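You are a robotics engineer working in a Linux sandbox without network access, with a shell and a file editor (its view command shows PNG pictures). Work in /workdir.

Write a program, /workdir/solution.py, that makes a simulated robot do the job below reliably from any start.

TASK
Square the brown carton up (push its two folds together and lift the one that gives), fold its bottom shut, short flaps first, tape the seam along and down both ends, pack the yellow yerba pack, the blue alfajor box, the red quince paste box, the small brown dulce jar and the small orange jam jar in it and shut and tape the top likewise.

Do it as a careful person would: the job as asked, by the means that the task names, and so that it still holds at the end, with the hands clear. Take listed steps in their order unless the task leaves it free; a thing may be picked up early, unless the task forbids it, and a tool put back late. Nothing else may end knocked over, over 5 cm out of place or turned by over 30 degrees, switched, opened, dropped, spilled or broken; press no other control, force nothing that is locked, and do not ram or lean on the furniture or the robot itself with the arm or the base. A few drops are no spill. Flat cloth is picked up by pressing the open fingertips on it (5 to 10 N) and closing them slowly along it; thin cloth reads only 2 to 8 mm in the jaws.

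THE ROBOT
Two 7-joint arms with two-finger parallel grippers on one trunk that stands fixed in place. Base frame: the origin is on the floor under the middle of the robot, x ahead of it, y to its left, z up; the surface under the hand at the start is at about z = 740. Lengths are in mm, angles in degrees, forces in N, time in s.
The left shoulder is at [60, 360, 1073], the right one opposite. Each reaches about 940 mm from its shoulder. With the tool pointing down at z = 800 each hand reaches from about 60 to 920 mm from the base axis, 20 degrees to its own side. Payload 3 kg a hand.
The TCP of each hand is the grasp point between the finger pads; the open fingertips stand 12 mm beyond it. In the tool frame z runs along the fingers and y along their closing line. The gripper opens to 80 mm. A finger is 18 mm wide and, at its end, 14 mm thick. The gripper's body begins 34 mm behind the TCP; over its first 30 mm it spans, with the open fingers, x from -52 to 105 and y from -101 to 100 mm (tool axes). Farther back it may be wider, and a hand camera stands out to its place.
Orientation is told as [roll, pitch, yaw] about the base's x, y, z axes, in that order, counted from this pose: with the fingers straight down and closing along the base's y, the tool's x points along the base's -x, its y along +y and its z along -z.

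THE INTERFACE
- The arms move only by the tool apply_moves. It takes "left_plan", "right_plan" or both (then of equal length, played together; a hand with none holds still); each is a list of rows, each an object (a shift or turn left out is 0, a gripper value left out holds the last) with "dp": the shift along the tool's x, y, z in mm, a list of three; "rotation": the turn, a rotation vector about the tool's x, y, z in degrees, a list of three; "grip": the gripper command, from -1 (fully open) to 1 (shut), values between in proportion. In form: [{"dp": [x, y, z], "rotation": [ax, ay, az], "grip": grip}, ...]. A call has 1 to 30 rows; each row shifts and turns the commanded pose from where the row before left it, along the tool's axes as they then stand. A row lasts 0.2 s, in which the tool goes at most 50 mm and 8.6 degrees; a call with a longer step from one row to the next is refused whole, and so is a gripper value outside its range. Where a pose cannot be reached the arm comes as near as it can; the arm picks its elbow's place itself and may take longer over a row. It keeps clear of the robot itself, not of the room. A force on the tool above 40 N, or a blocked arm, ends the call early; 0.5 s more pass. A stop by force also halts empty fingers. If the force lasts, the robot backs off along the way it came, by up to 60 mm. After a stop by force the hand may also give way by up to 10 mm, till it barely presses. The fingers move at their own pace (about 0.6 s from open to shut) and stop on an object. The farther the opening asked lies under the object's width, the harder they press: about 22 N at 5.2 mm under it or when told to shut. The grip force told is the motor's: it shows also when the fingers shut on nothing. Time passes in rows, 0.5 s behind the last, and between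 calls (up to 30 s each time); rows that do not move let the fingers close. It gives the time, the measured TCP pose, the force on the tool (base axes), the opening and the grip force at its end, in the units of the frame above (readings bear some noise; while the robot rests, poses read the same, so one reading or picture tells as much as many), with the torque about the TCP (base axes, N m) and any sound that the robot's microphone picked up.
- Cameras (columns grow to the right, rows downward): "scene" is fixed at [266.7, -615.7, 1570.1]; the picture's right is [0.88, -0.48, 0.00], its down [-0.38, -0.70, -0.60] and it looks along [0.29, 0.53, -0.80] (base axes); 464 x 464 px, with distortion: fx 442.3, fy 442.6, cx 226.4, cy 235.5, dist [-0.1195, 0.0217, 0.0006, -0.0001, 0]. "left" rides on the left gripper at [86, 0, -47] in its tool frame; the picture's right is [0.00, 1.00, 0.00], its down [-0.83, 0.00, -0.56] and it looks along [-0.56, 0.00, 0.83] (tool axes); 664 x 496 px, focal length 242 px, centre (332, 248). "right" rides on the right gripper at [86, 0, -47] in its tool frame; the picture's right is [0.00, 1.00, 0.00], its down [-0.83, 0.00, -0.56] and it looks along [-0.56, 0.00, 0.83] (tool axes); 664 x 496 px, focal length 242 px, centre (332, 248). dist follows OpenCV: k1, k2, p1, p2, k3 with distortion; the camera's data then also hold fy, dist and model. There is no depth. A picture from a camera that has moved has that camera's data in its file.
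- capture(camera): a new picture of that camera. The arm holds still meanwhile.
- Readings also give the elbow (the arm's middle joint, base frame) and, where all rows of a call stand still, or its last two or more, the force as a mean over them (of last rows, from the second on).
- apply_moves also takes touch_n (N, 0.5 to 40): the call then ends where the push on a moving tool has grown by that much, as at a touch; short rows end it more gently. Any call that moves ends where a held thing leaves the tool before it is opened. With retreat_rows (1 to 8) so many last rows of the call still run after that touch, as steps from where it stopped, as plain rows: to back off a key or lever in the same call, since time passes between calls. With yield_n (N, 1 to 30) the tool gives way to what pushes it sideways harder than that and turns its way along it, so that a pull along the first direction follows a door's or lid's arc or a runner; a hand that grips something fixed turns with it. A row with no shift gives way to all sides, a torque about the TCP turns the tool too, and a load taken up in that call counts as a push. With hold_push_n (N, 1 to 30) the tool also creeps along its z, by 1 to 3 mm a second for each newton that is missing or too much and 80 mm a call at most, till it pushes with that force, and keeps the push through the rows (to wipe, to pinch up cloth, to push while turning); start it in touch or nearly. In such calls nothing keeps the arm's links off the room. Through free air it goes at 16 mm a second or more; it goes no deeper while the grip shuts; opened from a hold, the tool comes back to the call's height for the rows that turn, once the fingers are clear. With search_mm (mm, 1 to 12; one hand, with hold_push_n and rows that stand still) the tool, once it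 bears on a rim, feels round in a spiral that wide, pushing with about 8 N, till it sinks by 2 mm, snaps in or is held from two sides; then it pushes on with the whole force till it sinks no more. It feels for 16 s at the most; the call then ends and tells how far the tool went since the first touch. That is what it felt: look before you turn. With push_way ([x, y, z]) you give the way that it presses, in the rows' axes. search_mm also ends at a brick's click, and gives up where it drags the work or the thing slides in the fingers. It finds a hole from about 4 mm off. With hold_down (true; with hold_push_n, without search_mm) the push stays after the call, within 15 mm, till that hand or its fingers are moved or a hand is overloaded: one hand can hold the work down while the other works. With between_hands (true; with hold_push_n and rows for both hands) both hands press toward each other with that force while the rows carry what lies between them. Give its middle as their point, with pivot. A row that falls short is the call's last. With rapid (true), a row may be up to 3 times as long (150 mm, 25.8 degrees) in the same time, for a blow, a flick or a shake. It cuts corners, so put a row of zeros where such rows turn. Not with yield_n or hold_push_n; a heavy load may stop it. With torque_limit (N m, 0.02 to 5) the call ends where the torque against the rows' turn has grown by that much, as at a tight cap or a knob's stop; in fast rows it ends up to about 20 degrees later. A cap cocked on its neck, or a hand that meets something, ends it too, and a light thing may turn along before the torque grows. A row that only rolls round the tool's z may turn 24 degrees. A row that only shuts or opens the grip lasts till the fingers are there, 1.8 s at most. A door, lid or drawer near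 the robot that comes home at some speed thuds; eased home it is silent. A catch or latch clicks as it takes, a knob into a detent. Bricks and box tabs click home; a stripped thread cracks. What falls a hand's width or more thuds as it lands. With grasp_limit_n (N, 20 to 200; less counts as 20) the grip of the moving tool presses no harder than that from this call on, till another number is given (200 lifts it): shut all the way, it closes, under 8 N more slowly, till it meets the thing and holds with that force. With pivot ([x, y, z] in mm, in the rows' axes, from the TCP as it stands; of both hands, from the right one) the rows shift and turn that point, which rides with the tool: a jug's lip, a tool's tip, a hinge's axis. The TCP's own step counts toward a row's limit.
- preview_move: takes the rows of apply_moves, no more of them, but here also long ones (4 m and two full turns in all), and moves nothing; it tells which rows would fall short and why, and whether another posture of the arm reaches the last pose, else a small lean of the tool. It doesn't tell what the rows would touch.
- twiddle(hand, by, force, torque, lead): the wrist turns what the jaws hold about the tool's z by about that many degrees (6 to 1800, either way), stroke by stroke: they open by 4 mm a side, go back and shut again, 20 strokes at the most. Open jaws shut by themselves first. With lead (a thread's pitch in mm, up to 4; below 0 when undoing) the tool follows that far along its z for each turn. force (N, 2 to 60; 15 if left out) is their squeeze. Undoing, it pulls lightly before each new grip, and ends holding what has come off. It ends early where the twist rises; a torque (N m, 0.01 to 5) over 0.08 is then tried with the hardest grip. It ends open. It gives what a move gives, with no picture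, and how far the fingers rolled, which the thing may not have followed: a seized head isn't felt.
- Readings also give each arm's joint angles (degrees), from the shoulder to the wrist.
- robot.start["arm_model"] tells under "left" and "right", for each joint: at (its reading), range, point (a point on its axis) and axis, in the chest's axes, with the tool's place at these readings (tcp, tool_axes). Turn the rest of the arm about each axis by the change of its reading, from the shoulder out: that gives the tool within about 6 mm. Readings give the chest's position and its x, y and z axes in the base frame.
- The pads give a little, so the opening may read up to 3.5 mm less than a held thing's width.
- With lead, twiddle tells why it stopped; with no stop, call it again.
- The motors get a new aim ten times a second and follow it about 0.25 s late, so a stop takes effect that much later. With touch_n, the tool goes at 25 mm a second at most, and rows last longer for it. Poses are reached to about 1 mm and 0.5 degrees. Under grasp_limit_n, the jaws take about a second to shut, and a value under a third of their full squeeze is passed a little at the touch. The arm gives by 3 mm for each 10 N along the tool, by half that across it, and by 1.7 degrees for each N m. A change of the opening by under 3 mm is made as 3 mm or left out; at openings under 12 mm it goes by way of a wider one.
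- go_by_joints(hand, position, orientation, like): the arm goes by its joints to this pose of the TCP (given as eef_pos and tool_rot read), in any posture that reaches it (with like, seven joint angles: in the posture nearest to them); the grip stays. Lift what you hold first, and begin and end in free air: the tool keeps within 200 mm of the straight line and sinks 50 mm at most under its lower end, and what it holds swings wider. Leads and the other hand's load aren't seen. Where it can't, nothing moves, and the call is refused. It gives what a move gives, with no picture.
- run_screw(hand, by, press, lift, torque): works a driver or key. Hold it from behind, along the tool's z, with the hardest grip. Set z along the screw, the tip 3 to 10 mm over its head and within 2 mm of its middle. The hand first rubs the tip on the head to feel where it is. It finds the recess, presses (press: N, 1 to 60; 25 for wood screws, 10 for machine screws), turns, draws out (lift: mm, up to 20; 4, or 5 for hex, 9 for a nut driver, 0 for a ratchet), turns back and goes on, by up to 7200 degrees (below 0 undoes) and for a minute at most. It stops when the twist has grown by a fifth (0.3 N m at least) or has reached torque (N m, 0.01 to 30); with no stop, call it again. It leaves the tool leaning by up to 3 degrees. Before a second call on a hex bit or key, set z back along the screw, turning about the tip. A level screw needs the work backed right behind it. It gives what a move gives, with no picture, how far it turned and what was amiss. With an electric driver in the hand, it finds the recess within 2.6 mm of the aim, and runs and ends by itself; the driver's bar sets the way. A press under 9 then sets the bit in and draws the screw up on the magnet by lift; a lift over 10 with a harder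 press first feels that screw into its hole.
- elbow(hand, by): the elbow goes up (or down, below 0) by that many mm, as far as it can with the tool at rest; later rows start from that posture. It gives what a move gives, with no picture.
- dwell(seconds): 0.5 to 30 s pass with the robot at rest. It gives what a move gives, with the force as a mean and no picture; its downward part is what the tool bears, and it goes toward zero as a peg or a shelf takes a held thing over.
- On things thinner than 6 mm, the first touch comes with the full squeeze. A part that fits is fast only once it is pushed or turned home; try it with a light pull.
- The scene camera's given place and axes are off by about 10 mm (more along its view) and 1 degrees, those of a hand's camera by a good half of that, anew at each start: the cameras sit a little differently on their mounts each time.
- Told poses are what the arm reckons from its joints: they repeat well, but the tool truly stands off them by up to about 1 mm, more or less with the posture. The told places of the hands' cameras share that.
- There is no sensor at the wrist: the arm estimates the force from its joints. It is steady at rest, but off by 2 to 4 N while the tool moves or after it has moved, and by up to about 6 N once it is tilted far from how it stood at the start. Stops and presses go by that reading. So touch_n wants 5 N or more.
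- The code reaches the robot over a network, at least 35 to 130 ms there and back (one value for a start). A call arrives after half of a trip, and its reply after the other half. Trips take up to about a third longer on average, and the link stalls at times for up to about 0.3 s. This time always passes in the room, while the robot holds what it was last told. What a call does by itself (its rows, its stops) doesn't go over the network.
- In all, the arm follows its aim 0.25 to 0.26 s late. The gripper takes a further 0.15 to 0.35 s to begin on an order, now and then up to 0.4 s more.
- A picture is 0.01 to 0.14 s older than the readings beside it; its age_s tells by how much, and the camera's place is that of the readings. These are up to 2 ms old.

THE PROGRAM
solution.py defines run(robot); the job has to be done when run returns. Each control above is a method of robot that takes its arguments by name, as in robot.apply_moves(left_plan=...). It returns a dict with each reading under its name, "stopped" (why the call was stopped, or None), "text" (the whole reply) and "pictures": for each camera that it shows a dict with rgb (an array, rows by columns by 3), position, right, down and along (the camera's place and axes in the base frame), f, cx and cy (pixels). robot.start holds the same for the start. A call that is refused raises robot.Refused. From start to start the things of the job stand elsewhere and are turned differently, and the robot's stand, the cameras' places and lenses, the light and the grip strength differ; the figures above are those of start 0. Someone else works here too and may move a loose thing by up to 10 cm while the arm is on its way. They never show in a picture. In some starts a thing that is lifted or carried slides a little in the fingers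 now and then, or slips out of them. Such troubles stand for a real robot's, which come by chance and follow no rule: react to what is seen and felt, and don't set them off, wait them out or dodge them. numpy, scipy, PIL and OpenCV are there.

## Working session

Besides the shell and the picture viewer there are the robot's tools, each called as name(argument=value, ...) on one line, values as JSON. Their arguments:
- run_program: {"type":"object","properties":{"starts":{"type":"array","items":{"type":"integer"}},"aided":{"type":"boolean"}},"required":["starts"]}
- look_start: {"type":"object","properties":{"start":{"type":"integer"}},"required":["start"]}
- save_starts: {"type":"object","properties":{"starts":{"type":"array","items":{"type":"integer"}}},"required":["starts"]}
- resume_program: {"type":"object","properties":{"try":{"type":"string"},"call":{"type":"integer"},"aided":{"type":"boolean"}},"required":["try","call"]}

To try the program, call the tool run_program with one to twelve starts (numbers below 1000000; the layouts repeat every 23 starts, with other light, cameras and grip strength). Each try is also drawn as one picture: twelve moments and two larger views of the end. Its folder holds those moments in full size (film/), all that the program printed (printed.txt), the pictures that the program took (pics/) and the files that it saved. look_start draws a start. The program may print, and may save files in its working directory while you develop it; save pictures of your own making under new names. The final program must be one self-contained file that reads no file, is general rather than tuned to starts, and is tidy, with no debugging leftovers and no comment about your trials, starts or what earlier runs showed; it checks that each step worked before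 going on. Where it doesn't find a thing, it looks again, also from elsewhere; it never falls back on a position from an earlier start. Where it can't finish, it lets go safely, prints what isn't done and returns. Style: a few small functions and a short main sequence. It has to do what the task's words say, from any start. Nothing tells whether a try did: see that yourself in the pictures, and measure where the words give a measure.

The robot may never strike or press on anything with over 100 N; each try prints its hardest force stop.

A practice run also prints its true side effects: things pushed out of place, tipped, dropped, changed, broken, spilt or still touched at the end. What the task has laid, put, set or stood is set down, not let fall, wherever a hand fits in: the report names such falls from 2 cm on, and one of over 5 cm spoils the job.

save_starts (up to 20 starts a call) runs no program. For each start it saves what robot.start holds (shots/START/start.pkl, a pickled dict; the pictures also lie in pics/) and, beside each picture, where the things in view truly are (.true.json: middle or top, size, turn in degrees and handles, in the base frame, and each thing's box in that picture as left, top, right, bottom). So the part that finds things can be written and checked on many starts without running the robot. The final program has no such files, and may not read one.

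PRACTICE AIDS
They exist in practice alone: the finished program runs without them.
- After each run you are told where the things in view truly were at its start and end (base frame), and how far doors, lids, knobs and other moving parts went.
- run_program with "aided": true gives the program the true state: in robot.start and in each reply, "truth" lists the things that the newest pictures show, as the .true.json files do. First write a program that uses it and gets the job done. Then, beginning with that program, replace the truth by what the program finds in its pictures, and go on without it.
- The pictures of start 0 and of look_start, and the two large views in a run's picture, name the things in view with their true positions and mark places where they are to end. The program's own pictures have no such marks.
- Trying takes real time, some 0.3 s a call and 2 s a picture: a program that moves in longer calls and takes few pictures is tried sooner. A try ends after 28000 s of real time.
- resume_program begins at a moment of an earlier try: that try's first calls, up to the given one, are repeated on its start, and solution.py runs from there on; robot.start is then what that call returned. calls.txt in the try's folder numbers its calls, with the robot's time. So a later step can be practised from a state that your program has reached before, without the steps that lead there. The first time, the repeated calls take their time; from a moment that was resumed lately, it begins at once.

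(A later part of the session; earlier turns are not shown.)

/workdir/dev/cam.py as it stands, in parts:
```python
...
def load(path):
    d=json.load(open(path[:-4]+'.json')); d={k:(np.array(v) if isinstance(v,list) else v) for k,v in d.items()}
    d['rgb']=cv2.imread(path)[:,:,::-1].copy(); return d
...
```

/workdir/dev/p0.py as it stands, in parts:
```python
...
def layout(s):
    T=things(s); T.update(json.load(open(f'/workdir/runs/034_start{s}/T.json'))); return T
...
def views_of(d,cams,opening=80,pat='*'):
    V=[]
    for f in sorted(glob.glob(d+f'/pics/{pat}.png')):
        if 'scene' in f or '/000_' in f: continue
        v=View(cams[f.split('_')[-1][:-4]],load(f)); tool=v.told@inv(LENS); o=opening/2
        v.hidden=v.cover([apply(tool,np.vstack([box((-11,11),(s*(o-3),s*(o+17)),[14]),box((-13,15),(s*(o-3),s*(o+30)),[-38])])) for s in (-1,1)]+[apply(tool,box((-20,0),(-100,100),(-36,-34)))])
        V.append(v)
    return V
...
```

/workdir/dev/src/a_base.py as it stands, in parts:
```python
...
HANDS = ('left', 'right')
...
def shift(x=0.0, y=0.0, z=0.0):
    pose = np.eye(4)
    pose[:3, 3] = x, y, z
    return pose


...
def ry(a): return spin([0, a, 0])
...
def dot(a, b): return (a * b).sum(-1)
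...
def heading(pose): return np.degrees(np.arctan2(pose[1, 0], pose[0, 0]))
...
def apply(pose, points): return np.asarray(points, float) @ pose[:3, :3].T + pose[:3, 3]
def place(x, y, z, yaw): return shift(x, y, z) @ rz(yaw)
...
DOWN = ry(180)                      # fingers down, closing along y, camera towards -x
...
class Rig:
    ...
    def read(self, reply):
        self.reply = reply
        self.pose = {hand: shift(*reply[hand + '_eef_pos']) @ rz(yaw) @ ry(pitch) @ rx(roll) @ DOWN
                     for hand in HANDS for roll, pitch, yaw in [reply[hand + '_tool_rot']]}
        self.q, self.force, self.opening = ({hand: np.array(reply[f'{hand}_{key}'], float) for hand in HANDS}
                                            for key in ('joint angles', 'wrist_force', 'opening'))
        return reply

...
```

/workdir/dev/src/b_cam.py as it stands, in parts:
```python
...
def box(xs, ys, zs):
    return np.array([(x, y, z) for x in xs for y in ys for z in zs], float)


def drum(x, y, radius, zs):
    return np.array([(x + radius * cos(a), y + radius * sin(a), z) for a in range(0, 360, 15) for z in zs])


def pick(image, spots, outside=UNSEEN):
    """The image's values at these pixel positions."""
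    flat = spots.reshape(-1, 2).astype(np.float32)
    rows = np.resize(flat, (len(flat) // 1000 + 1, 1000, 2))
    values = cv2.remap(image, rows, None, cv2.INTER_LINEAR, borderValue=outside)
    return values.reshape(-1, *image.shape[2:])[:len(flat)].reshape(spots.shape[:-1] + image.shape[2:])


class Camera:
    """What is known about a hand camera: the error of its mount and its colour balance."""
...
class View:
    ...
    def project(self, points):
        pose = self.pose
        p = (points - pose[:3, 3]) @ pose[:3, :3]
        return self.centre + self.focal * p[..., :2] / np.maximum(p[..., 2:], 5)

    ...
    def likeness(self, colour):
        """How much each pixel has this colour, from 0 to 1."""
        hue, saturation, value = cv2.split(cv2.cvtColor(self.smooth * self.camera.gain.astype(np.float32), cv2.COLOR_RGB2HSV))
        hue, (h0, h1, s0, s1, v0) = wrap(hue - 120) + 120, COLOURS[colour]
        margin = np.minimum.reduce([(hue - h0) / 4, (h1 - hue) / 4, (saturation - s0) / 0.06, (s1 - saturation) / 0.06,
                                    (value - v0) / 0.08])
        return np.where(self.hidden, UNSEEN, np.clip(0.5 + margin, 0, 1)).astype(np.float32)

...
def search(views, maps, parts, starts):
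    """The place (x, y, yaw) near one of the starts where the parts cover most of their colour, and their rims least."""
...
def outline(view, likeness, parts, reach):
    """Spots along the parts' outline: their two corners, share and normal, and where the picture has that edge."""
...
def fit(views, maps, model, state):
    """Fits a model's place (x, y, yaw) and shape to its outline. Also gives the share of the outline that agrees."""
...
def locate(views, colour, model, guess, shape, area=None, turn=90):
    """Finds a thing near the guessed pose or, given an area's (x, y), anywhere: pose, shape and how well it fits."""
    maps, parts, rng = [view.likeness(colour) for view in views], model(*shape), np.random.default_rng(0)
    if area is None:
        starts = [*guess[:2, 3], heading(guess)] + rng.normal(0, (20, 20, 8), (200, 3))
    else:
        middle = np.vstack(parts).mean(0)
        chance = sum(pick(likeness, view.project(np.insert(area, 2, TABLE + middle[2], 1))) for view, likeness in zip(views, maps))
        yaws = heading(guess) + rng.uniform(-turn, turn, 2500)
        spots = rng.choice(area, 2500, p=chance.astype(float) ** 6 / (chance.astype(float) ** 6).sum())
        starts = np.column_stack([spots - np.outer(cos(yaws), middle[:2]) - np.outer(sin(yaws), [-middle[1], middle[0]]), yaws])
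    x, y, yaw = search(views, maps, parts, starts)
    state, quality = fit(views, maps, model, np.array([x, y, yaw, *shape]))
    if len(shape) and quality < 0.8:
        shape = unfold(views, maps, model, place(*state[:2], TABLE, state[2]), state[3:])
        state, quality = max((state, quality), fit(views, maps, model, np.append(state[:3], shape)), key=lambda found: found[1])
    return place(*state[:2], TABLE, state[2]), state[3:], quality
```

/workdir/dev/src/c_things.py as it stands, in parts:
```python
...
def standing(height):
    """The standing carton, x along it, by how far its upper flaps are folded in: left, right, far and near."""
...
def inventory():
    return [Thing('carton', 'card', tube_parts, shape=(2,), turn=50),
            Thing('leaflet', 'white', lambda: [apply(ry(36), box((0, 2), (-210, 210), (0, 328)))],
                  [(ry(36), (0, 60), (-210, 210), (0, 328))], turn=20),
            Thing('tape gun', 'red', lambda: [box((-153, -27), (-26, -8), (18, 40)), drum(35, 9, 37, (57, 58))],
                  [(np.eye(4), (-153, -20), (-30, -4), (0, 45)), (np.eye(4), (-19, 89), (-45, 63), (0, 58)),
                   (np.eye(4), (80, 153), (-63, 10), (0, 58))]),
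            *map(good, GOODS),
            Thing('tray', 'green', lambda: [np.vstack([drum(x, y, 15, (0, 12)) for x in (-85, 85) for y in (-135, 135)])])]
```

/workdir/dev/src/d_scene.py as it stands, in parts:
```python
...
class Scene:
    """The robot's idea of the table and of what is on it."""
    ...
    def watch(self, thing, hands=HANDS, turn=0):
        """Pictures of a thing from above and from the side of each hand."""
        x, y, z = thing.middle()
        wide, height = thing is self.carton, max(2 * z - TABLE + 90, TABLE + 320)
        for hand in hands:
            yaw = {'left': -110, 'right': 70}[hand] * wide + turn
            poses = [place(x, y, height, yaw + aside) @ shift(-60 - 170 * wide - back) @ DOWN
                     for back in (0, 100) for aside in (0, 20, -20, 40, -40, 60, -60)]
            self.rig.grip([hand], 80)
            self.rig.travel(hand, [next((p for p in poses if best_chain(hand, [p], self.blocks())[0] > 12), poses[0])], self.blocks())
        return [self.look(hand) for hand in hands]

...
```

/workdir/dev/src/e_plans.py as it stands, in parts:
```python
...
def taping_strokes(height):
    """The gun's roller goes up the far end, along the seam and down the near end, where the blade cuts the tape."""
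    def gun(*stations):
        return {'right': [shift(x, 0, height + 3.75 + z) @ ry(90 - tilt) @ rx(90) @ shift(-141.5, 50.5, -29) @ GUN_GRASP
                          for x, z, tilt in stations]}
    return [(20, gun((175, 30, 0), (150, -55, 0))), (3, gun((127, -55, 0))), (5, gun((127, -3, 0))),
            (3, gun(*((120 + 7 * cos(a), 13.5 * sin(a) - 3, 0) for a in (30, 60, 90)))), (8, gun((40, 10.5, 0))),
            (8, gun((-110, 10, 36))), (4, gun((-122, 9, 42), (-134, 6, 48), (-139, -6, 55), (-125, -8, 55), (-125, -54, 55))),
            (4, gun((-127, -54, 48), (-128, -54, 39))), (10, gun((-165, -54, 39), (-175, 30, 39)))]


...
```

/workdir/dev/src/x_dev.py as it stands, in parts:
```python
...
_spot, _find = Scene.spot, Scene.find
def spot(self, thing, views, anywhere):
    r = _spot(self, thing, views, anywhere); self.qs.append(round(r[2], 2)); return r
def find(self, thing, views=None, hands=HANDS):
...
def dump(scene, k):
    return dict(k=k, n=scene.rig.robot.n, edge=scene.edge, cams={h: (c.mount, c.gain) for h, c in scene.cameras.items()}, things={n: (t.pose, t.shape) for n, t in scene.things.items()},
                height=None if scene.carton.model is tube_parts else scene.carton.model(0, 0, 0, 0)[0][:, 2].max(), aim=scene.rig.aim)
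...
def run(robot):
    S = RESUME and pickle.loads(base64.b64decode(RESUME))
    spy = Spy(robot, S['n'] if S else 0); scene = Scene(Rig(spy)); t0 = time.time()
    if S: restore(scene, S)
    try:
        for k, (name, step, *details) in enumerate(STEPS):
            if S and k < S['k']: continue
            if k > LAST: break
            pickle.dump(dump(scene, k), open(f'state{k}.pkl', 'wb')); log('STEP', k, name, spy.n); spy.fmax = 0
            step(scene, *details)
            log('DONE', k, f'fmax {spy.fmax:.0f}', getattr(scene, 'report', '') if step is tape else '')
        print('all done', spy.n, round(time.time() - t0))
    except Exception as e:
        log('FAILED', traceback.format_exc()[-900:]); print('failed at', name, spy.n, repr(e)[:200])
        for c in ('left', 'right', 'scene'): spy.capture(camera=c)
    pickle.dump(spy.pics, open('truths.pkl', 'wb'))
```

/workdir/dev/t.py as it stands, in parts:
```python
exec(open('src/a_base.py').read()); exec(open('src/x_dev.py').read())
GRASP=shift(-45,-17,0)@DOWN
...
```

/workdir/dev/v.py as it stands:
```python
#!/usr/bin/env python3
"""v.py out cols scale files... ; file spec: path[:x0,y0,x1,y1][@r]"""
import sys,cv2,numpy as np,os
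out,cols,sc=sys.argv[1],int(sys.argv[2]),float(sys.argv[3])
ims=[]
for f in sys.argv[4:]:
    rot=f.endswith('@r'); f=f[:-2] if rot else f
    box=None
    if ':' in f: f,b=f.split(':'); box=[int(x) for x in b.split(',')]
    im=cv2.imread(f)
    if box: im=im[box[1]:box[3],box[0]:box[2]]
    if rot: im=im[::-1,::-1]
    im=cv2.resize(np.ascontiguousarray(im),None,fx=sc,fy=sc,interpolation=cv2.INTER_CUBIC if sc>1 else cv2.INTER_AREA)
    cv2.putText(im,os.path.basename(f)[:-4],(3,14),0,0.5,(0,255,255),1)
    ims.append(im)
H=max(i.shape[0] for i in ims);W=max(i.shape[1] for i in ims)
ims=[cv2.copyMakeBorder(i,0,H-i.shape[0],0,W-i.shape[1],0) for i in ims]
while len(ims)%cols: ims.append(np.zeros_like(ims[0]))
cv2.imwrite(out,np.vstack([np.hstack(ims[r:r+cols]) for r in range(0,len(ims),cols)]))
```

View /workdir/dev/a.png

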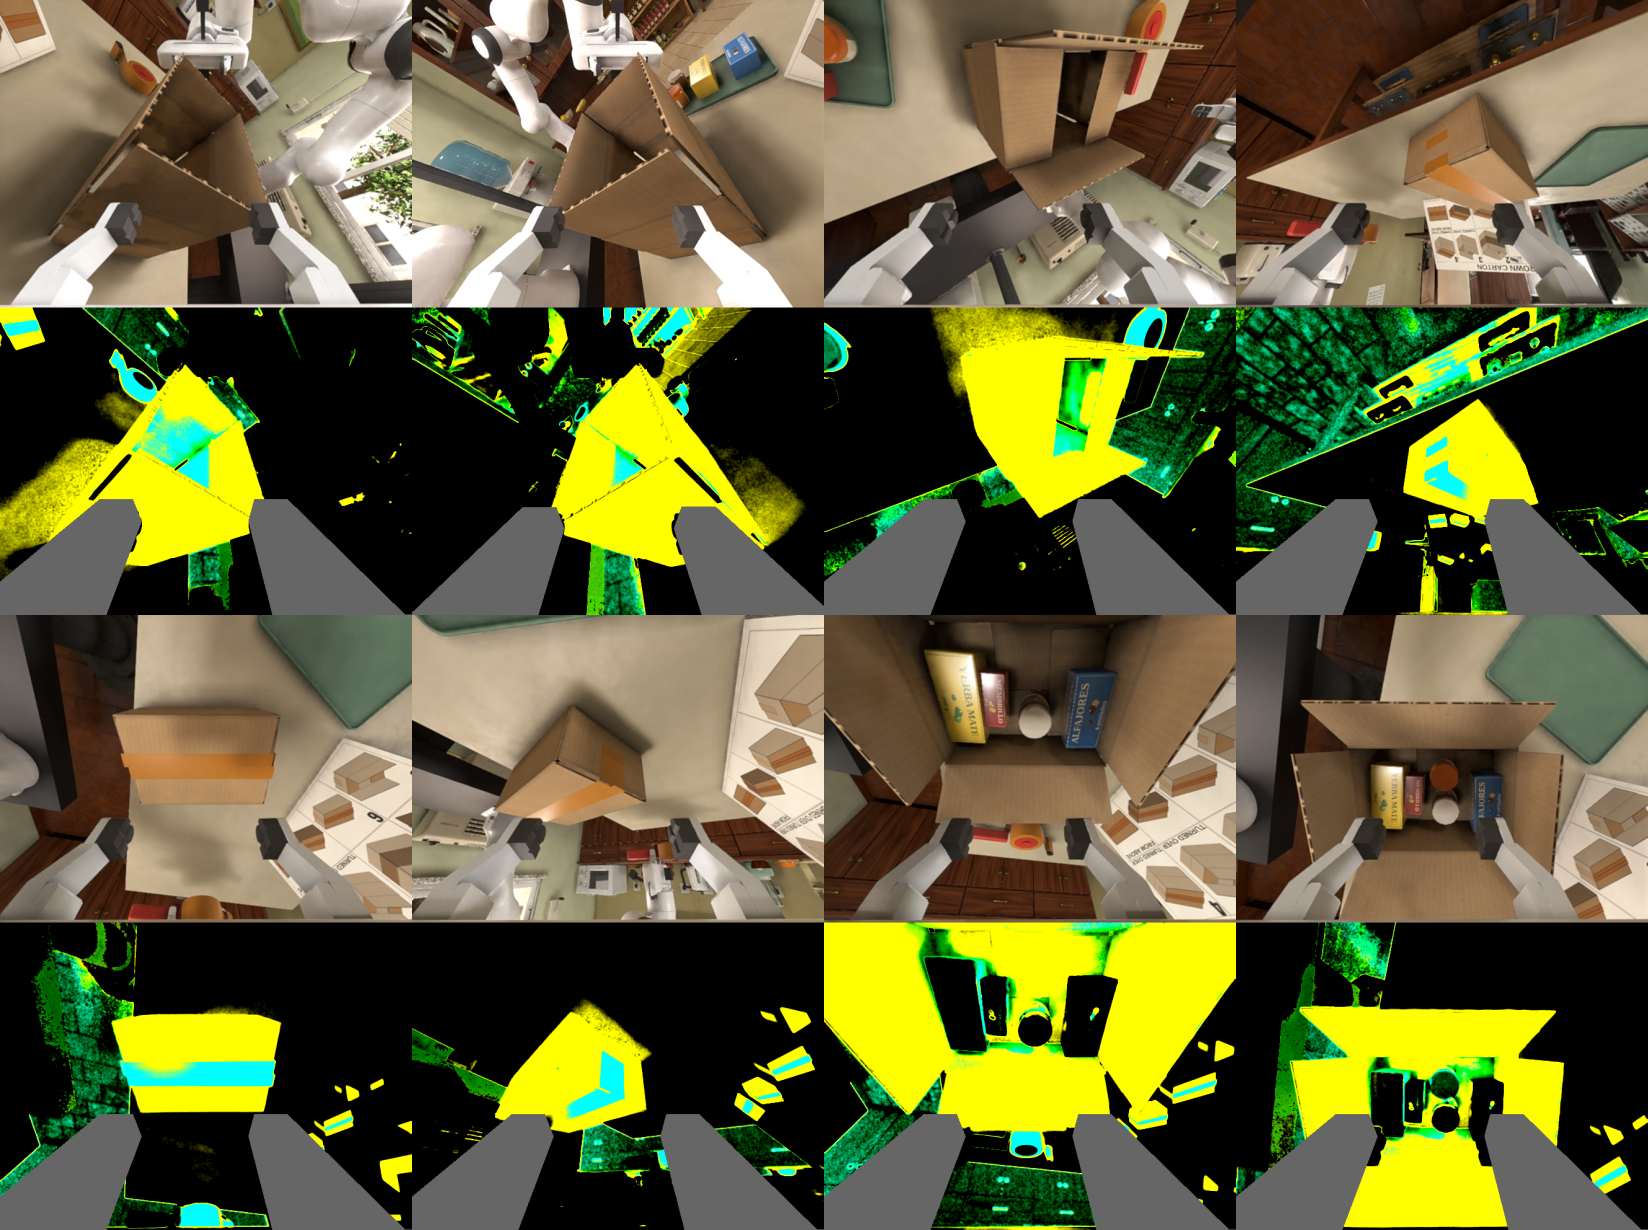

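```bash
cd /workdir/runs/067_start2; head -24 calls.txt | cut -c1-110; head -20 log.txt; wc -l calls.txt; tail -3 calls.txt | cut -c1-100; cd pics; ../../../dev/v.py ../../../dev/a.png 3 0.85 319_left.png 320_right.png 622_right.png 682_left.png 683_right.png 549_left.png 358_left.png 359_right.png 437_left.png
```

```text
1 0.8 s apply_moves
2 2.4 s go_by_joints
3 3.3 s apply_moves
4 5.0 s go_by_joints
5 5.8 s apply_moves
6 5.9 s capture
7 6.1 s capture
8 7.6 s go_by_joints
9 9.1 s go_by_joints
10 10.5 s go_by_joints
11 11.4 s apply_moves
12 12.9 s go_by_joints
13 14.4 s go_by_joints
14 15.8 s go_by_joints
15 17.3 s go_by_joints
16 18.2 s apply_moves
17 18.3 s capture
18 18.5 s capture
19 19.9 s go_by_joints
20 21.4 s go_by_joints
21 22.9 s go_by_joints
22 23.7 s apply_moves
23 25.2 s go_by_joints
24 26.6 s go_by_joints
STEP 0 look round 0
  1 apply lr [0,0,0] [0,0,0] 79.9 79.9 
  2 go_by left [1,0,3] [0,1,0] 79.9 79.9 
  3 apply l [1,0,3] [0,1,0] 79.9 79.9 
  4 go_by right [2,1,2] [1,0,0] 79.9 79.9 
  5 apply r [2,1,2] [1,0,0] 79.9 79.9 
  8 go_by left [-1,1,0] [0,0,0] 79.9 79.9 
  9 go_by left [-2,0,2] [0,2,0] 79.9 79.9 
  10 go_by left [0,2,1] [0,0,0] 79.9 79.9 
  11 apply l [-1,1,3] [0,0,0] 79.9 79.9 
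  12 go_by right [1,0,2] [-1,2,2] 79.9 79.9 
  13 go_by right [0,-1,2] [0,1,0] 79.9 79.9 
  14 go_by right [0,-1,2] [0,2,-1] 79.9 79.9 
  15 go_by right [2,-1,3] [0,2,0] 79.9 79.9 
  16 apply r [2,-1,3] [0,2,0] 79.9 79.9 
  19 go_by left [-1,0,2] [0,1,1] 79.9 79.9 
  20 go_by left [0,1,3] [0,0,1] 79.9 79.9 
  21 go_by left [-1,2,3] [-1,1,1] 79.9 79.9 
  22 apply l [0,1,3] [-1,0,1] 79.9 79.9 
  23 go_by right [1,0,3] [0,2,1] 79.9 79.9 
628 calls.txt
626 1035.9 s apply_moves
627 1036.1 s capture
628 1036.2 s capture
```

View /workdir/dev/a.png

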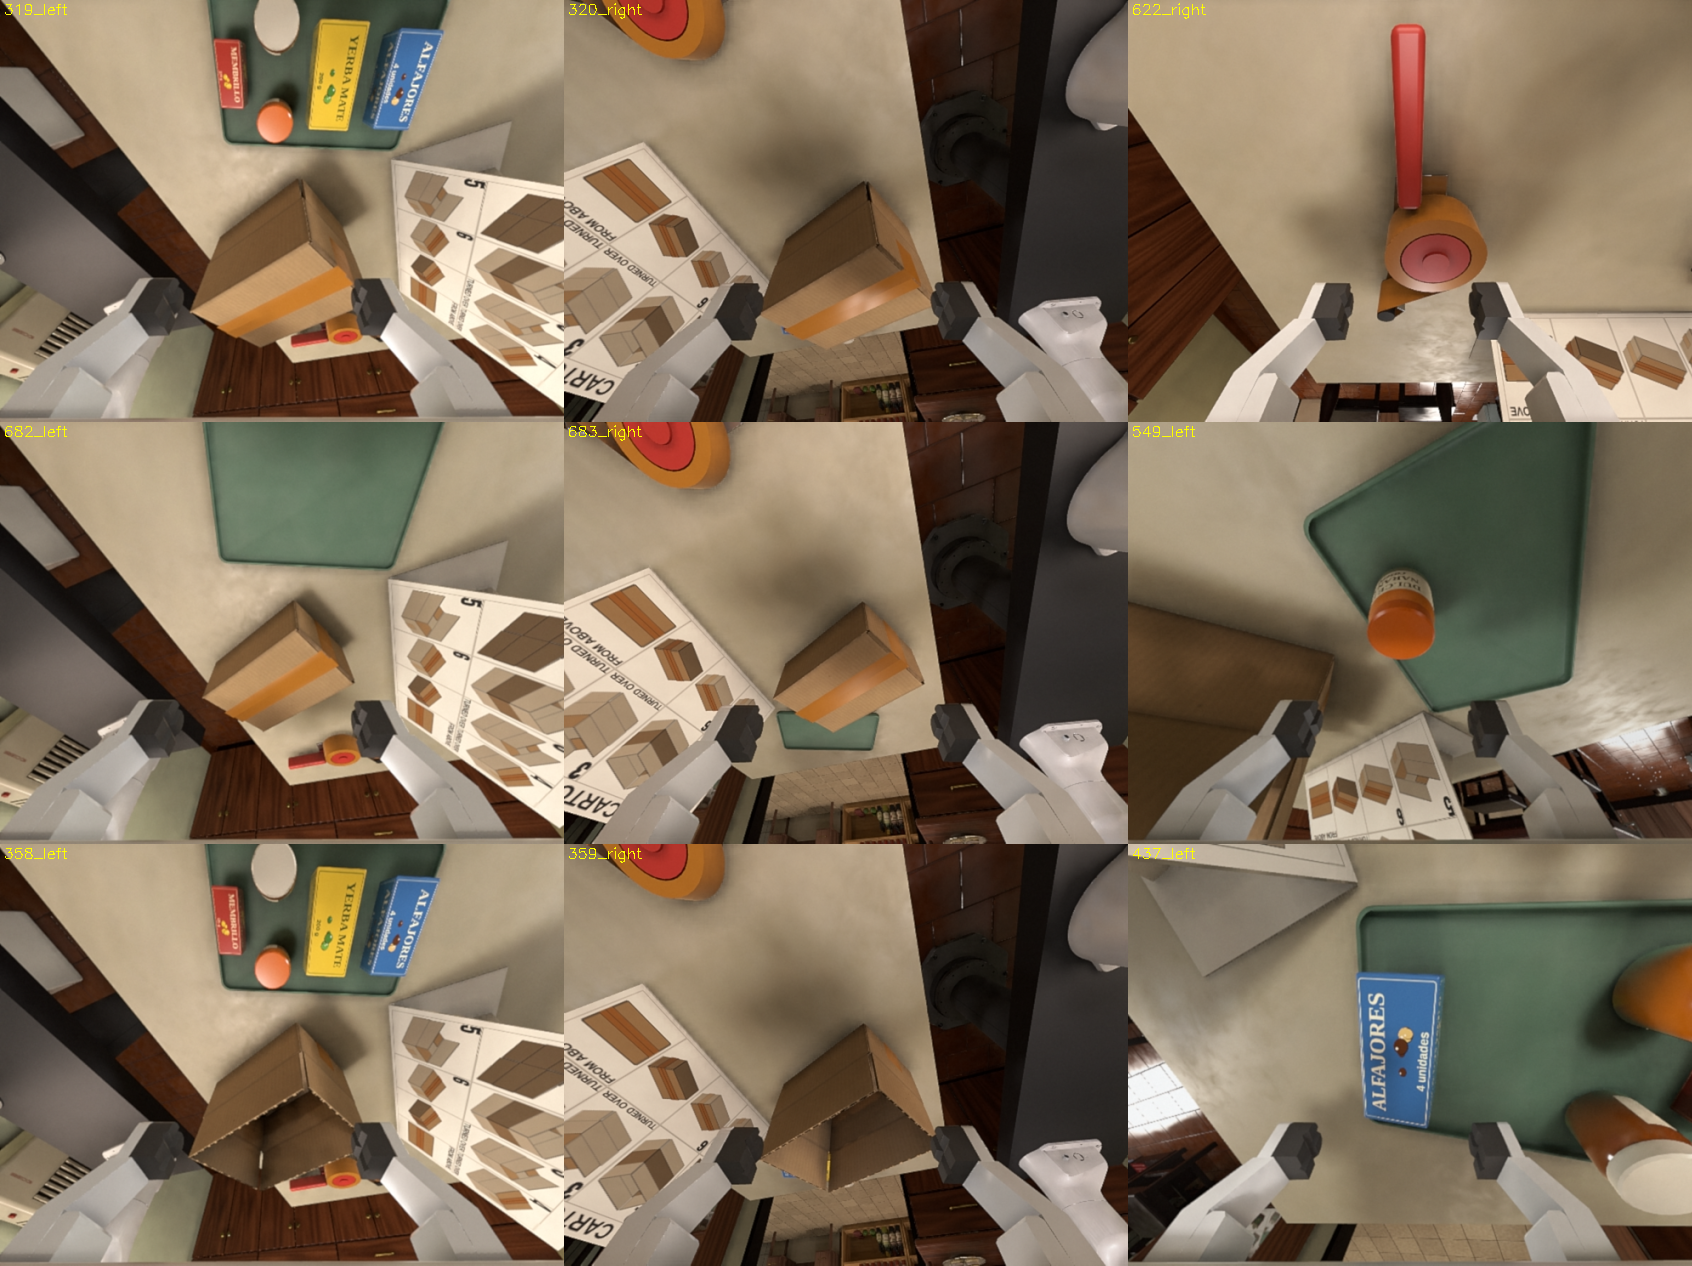

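```bash
cd /workdir/runs/067_start2/pics; ../../../dev/v.py ../../../dev/a.png 3 3.2 683_right.png:290,200,450,340 320_right.png:310,220,470,360 682_left.png:290,200,450,340 $(ls ../../034_start2/pics/007_right.png):250,130,410,270 622_right.png:270,250,430,390 319_left.png:300,230,460,370; ls ../../05[5-7]*/film | head -3; awk '$1>=243 && $1<=262' ../log.txt | grep 'apply r'; awk '$1>=585 && $1<=596' ../log.txt | grep 'apply r'
```

```text
../../055_start2/film:
00_701s.png
01_701s.png
  243 apply r [0,-1,1] [1,-1,2] 79.9 22.2  heard: rip, rip, rip, rip
  244 apply r [1,1,2] [1,-1,-3] 79.9 21.8  heard: rip
  252 apply r [2,3,13] [-7,-2,-2] 79.9 22.2  heard: rip
  253 apply r [2,3,13] [-6,-3,-2] 79.9 22.2  heard: rip, rip
  254 apply r [2,3,13] [-6,-4,-3] 79.9 22.2  heard: snap
  255 apply r [2,4,13] [1,-1,-6] 79.9 22.2 
  587 apply r [0,-1,18] [0,-2,-4] 79.2 21.8 
  588 apply r [0,0,19] [0,-1,-4] 79.2 21.8 
  589 apply r [0,0,18] [6,2,-3] 79.2 22.2  heard: rip
  590 apply r [0,0,19] [4,2,-6] 79.2 22.2  heard: snap, rip, rip
  591 apply r [0,-1,18] [6,2,-3] 79.2 22.2  heard: rip
  592 apply r [2,-2,17] [5,3,10] 79.2 29.6 
  595 apply r [0,1,2] [1,1,2] 79.9 23.3  heard: rip, rip, rip, rip, rip
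  596 apply r [0,1,2] [2,0,1] 79.9 22.2  heard: rip
```

View /workdir/dev/a.png

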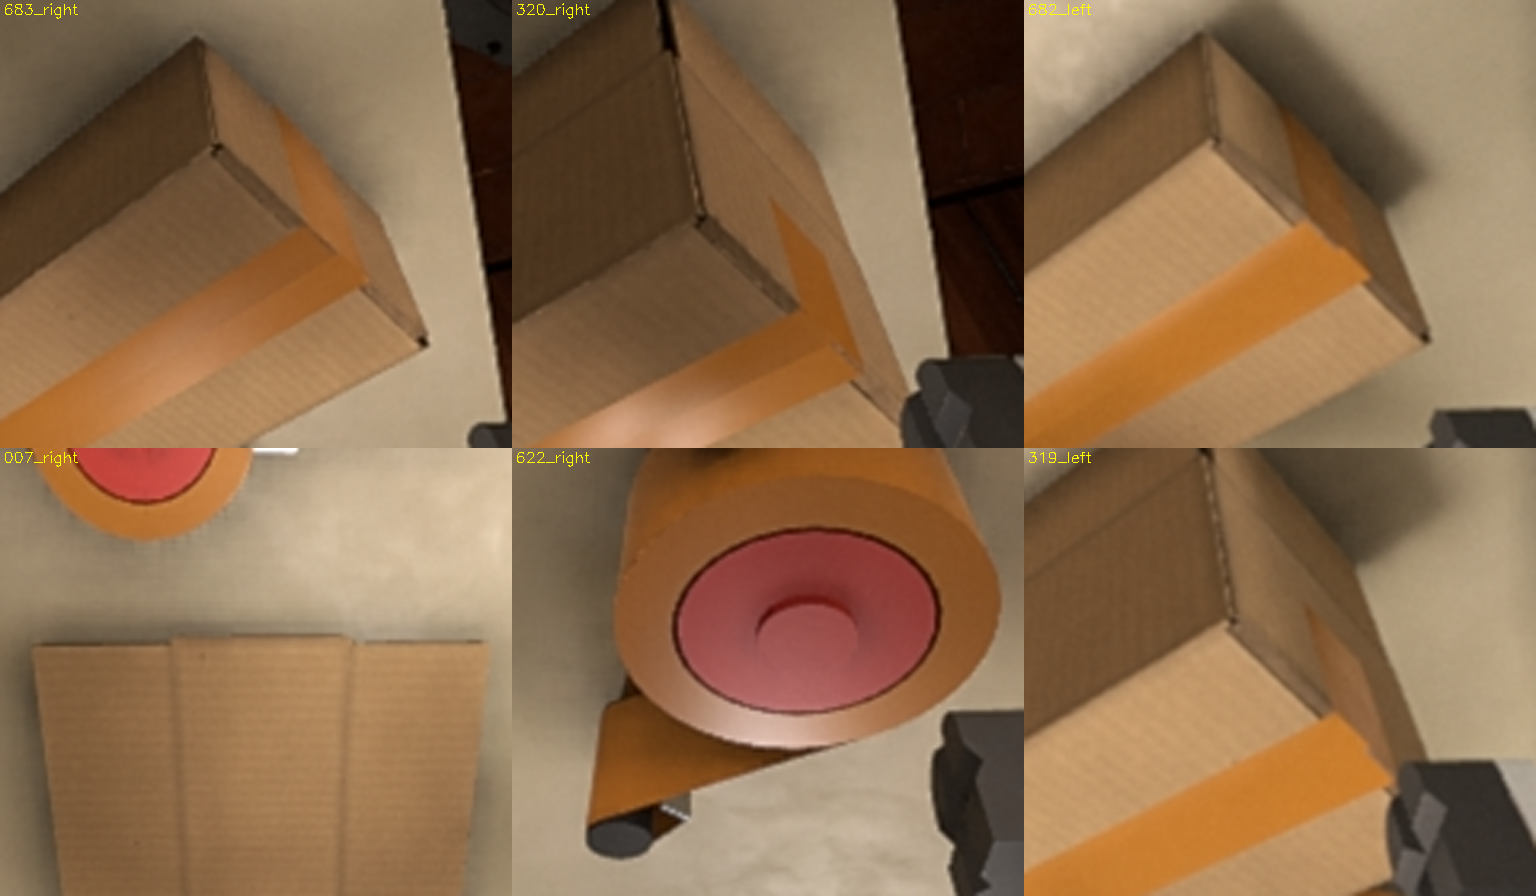

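```bash
cd /workdir/dev; cat > p6.py <<'E'
from p0 import *
import pickle
R='/workdir/runs/067_start2'; S=pickle.load(open(R+'/state15.pkl','rb')); cams={h:Camera() for h in HANDS}
for h in HANDS: cams[h].mount,cams[h].gain=S['cams'][h]
gun=inventory()[2]; T=[]
def top(v,P,z,xs=np.arange(-170,170,.6),ys=np.arange(-80,80,.6)):
    g=np.array([[(x,y,z) for x in xs] for y in ys[::-1]]); return pick(v.rgb,v.project(apply(P,g)),0)
for n in ('253','622'):
    v=views_of(R,cams,55,n+'*')[0]; P=place(579,-635,740,0)
    a=top(v,P,58); b=top(v,P,40)
    cv2.circle(a,(int((35+170)/.6),int((80-9)/.6)),int(37/.6),(0,255,255),1); cv2.rectangle(b,(int(17/.6),int(88/.6)),(int(143/.6),int(106/.6)),(0,255,255),1)
    l=v.likeness('red'); v.rgb=np.dstack([(l*255).astype(np.uint8)]*3); T.append(np.hstack([a,b,top(v,P,50)]))
F=[]
for n,P,x,h in (('319',place(552.5,-195,740,21),123.5,185),('320',place(552.5,-195,740,21),-123.5,185),('682',place(550.5,-201.5,740,23),123.5,105),('683',place(550.5,-201.5,740,23),-123.5,105)):
    v=views_of(R,cams,80,n+'*')[0]; g=np.array([[(x,y,z) for y in np.arange(-100,100,.5)] for z in np.arange(h+5,h-115,-.5)]); im=pick(v.rgb,v.project(apply(P,g)),0).copy()
    for k in range(0,110,10): cv2.line(im,(0,10+2*k),(30 if k%50 else 120,10+2*k),(0,255,255))
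    F.append(im)
F=np.hstack(F); T=np.vstack(T); cv2.imwrite('a.png',np.vstack([T,cv2.copyMakeBorder(F,0,0,0,T.shape[1]-F.shape[1],0)])[:,:,::-1])
E
python3 p6.py
```

```text
(no output)
```

View /workdir/dev/a.png

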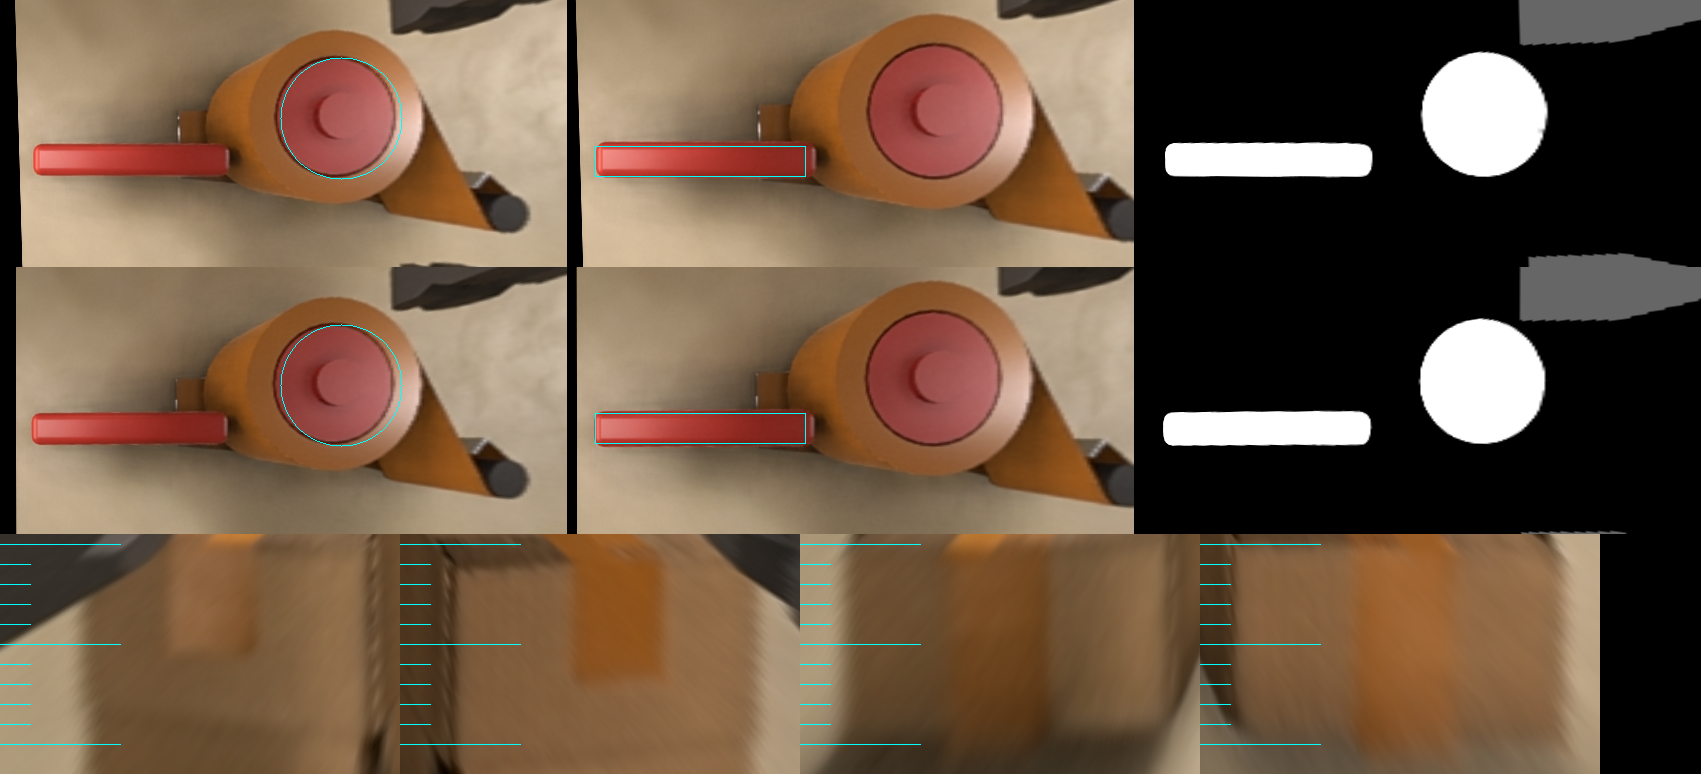

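```bash
cd /workdir/dev; cat > p7.py <<'E'
from p0 import *
M=pickle.load(open('mounts034.pkl','rb')); D=[]
for s in range(12):
    cams={h:Camera() for h in HANDS}
    for h in HANDS: cams[h].mount,cams[h].gain=M[s][h]
    t=layout(s)['red tape gun']; P=place(*t['centre'][:2],740,t['yaw'])
    D+=[(v,P,1) for v in views_of(f'/workdir/runs/034_start{s}',cams,pat='*right')]
R='/workdir/runs/067_start2'; S=pickle.load(open(R+'/state15.pkl','rb')); cams={h:Camera() for h in HANDS}
for h in HANDS: cams[h].mount,cams[h].gain=S['cams'][h]
D+=[(v,place(579,-635,740,0),1) for n in ('253','020','021','033','065','080') for v in views_of(R,cams,55 if n=='253' else 80,n+'*')]
def model(hx,hy,hz,r,x0,x1,y0,y1,z0,z1): return [box((x0,x1),(y0,y1),(z0,z1)),drum(hx,hy,r,(hz-.5,hz))]
x=np.array([35,9,54,37,-153,-24,-27,-7,18,40.]); L=[v.likeness('red') for v,_,_ in D]
for reach in (6,4,3):
    O=[outline(v,l,[apply(P,p) for p in model(*x)],reach) for (v,P,_),l in zip(D,L)]
    def res(x):
        C=np.vstack(model(*x)); return np.nan_to_num(np.concatenate([dot(v.project(apply(P,C[i]+(C[j]-C[i])*sh)),n)-e for (v,P,_),(i,j,sh,n,e) in zip(D,O)]))
    x=least_squares(res,x,loss='cauchy').x; print(x, np.abs(res(x)).mean())
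for n in ('253','622'):
    V=views_of(R,cams,55,n+'*'); P,_,q=locate(V,'red',lambda:model(*x),place(579,-635,740,0),()); print(P[:2,3],heading(P),q)
E
python3 p7.py
```

```text
[  36.9   10.3   53.8   37.9 -151.6  -23.2  -26.1   -5.8   16.3   44. ] 1.0478783633775934
[  36.8   10.3   53.9   38.  -151.5  -23.3  -26.1   -5.9   16.1   44. ] 0.9876861950338318
[  36.8   10.3   53.9   38.  -151.5  -23.3  -26.1   -5.8   16.2   44. ] 0.9011103193510258
[ 578.1 -634.7] 0.12913686932671853 0.8807947019867549
[ 577.  -635.1] 0.5595384849366274 0.9072847682119205
```

```bash
cd /workdir/dev; python3 - <<'E'
s=open('src/c_things.py').read()
s=s.replace("[box((-153, -27), (-26, -8), (18, 40)), drum(35, 9, 37, (57, 58))]","[box((-152, -23.8), (-27, -7), (16, 44)), drum(36.3, 9.3, 38, (53.4, 53.9))]")
open('src/c_things.py','w').write(s)
s=open('src/b_cam.py').read()
a=s.index("    x, y, yaw = search("); b=s.index("    if len(shape) and quality")
s=s[:a]+'''    trials = [search(views, maps, parts, starts)] + [[*guess[:2, 3], heading(guess)]] * (area is None)
    state, quality = max((fit(views, maps, model, np.append(trial, shape)) for trial in trials), key=lambda found: found[1])
'''+s[b:]
open('src/b_cam.py','w').write(s)
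s=open('src/d_scene.py').read()
s=s.replace("@ shift(-60 - 170 * wide - back) @ DOWN","@ shift(-60 - 170 * wide - back) @ ry(-15 * wide) @ DOWN")
open('src/d_scene.py','w').write(s)
s=open('src/e_plans.py').read()
s=s.replace("(150, -55, 0))), (3, gun((127, -55, 0)))","(150, -46, 0))), (3, gun((127, -46, 0)))").replace("(-125, -54, 55)","(-125, -40, 55)").replace("(-127, -54, 48), (-128, -54, 39))), (10, gun((-165, -54, 39)","(-127, -40, 48), (-128, -40, 39))), (10, gun((-165, -40, 39)")
open('src/e_plans.py','w').write(s)
s=open('src/x_dev.py').read()
s=s.replace("    r = _spot(self, thing, views, anywhere); self.qs.append(round(r[2], 2)); return r","""    RECORDS.append(dict(dump(self, 0), name=thing.name, anywhere=anywhere, truth=dict(self.rig.robot.T), seen=dict(self.rig.robot.seen), views=[v.tag for v in views]))
    r = _spot(self, thing, views, anywhere); self.qs.append(round(float(r[2]), 2)); return r
RECORDS, _look = [], Scene.look
def look(self, hand):
    v = _look(self, hand); v.tag = (len(self.rig.robot.pics), hand, cv2.imencode('.png', v.robot)[1].tobytes()); return v
Scene.look = look""")
s=s.replace("    pickle.dump(spy.pics, open('truths.pkl', 'wb'))","    pickle.dump(RECORDS, open('records.pkl', 'wb'))")
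open('src/x_dev.py','w').write(s)
E
cat > p8.py <<'E'
from p0 import *
R='/workdir/runs/067_start2'; S=pickle.load(open(R+'/state15.pkl','rb')); cams={h:Camera() for h in HANDS}
for h in HANDS: cams[h].mount,cams[h].gain=S['cams'][h]
T=[]
for pat,P,h,sh in (('35[89]',place(551,-192,740,21),101,(0,0,0,0)),('17[78]',place(544,-255,740,71),181,(0,0,0,0)),('24[78]',place(549,-194,740,21),181,(53,53,88,88))):
    V=views_of(R,cams,80,pat+'*'); m=standing(h); Q,s,q=locate(V,'card',m,P,sh); print(Q[:2,3],heading(Q),s,q)
    for v in V:
        parts=[apply(Q,p) for p in m(*s)]; im=v.rgb.copy(); i,j,share,n,e=outline(v,v.likeness('card'),parts,4); C=np.vstack(parts); uv=v.project(C[i]+(C[j]-C[i])*share); d=e-dot(uv,n)
        im=cv2.resize(im,None,fx=2,fy=2,interpolation=cv2.INTER_CUBIC)
        for p,nn,dd in zip(uv,n,d): cv2.circle(im,(2*p+.5).astype(int).tolist(),1,(255,0,0) if np.isnan(dd) else (0,255,0) if abs(dd)<1 else (255,255,0) if dd>0 else (0,255,255),-1)
        T.append(im[330:900,380:940])
cv2.imwrite('a.png',np.vstack([np.hstack(T[k::2]) for k in (0,1)])[:,:,::-1])
E
python3 p8.py
```

```text
[ 551.  -192.1] 21.12304711024691 [-0.1 -4.   0.2 -5. ] 0.8683127572016461
[ 543.6 -251.8] 70.34626690986933 [-1.2  0.7 -5.1 -9.6] 0.6697819314641744
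[ 548.  -194.7] 21.405655013338773 [46.5 44.9 85.  83.9] 0.7153284671532847
```

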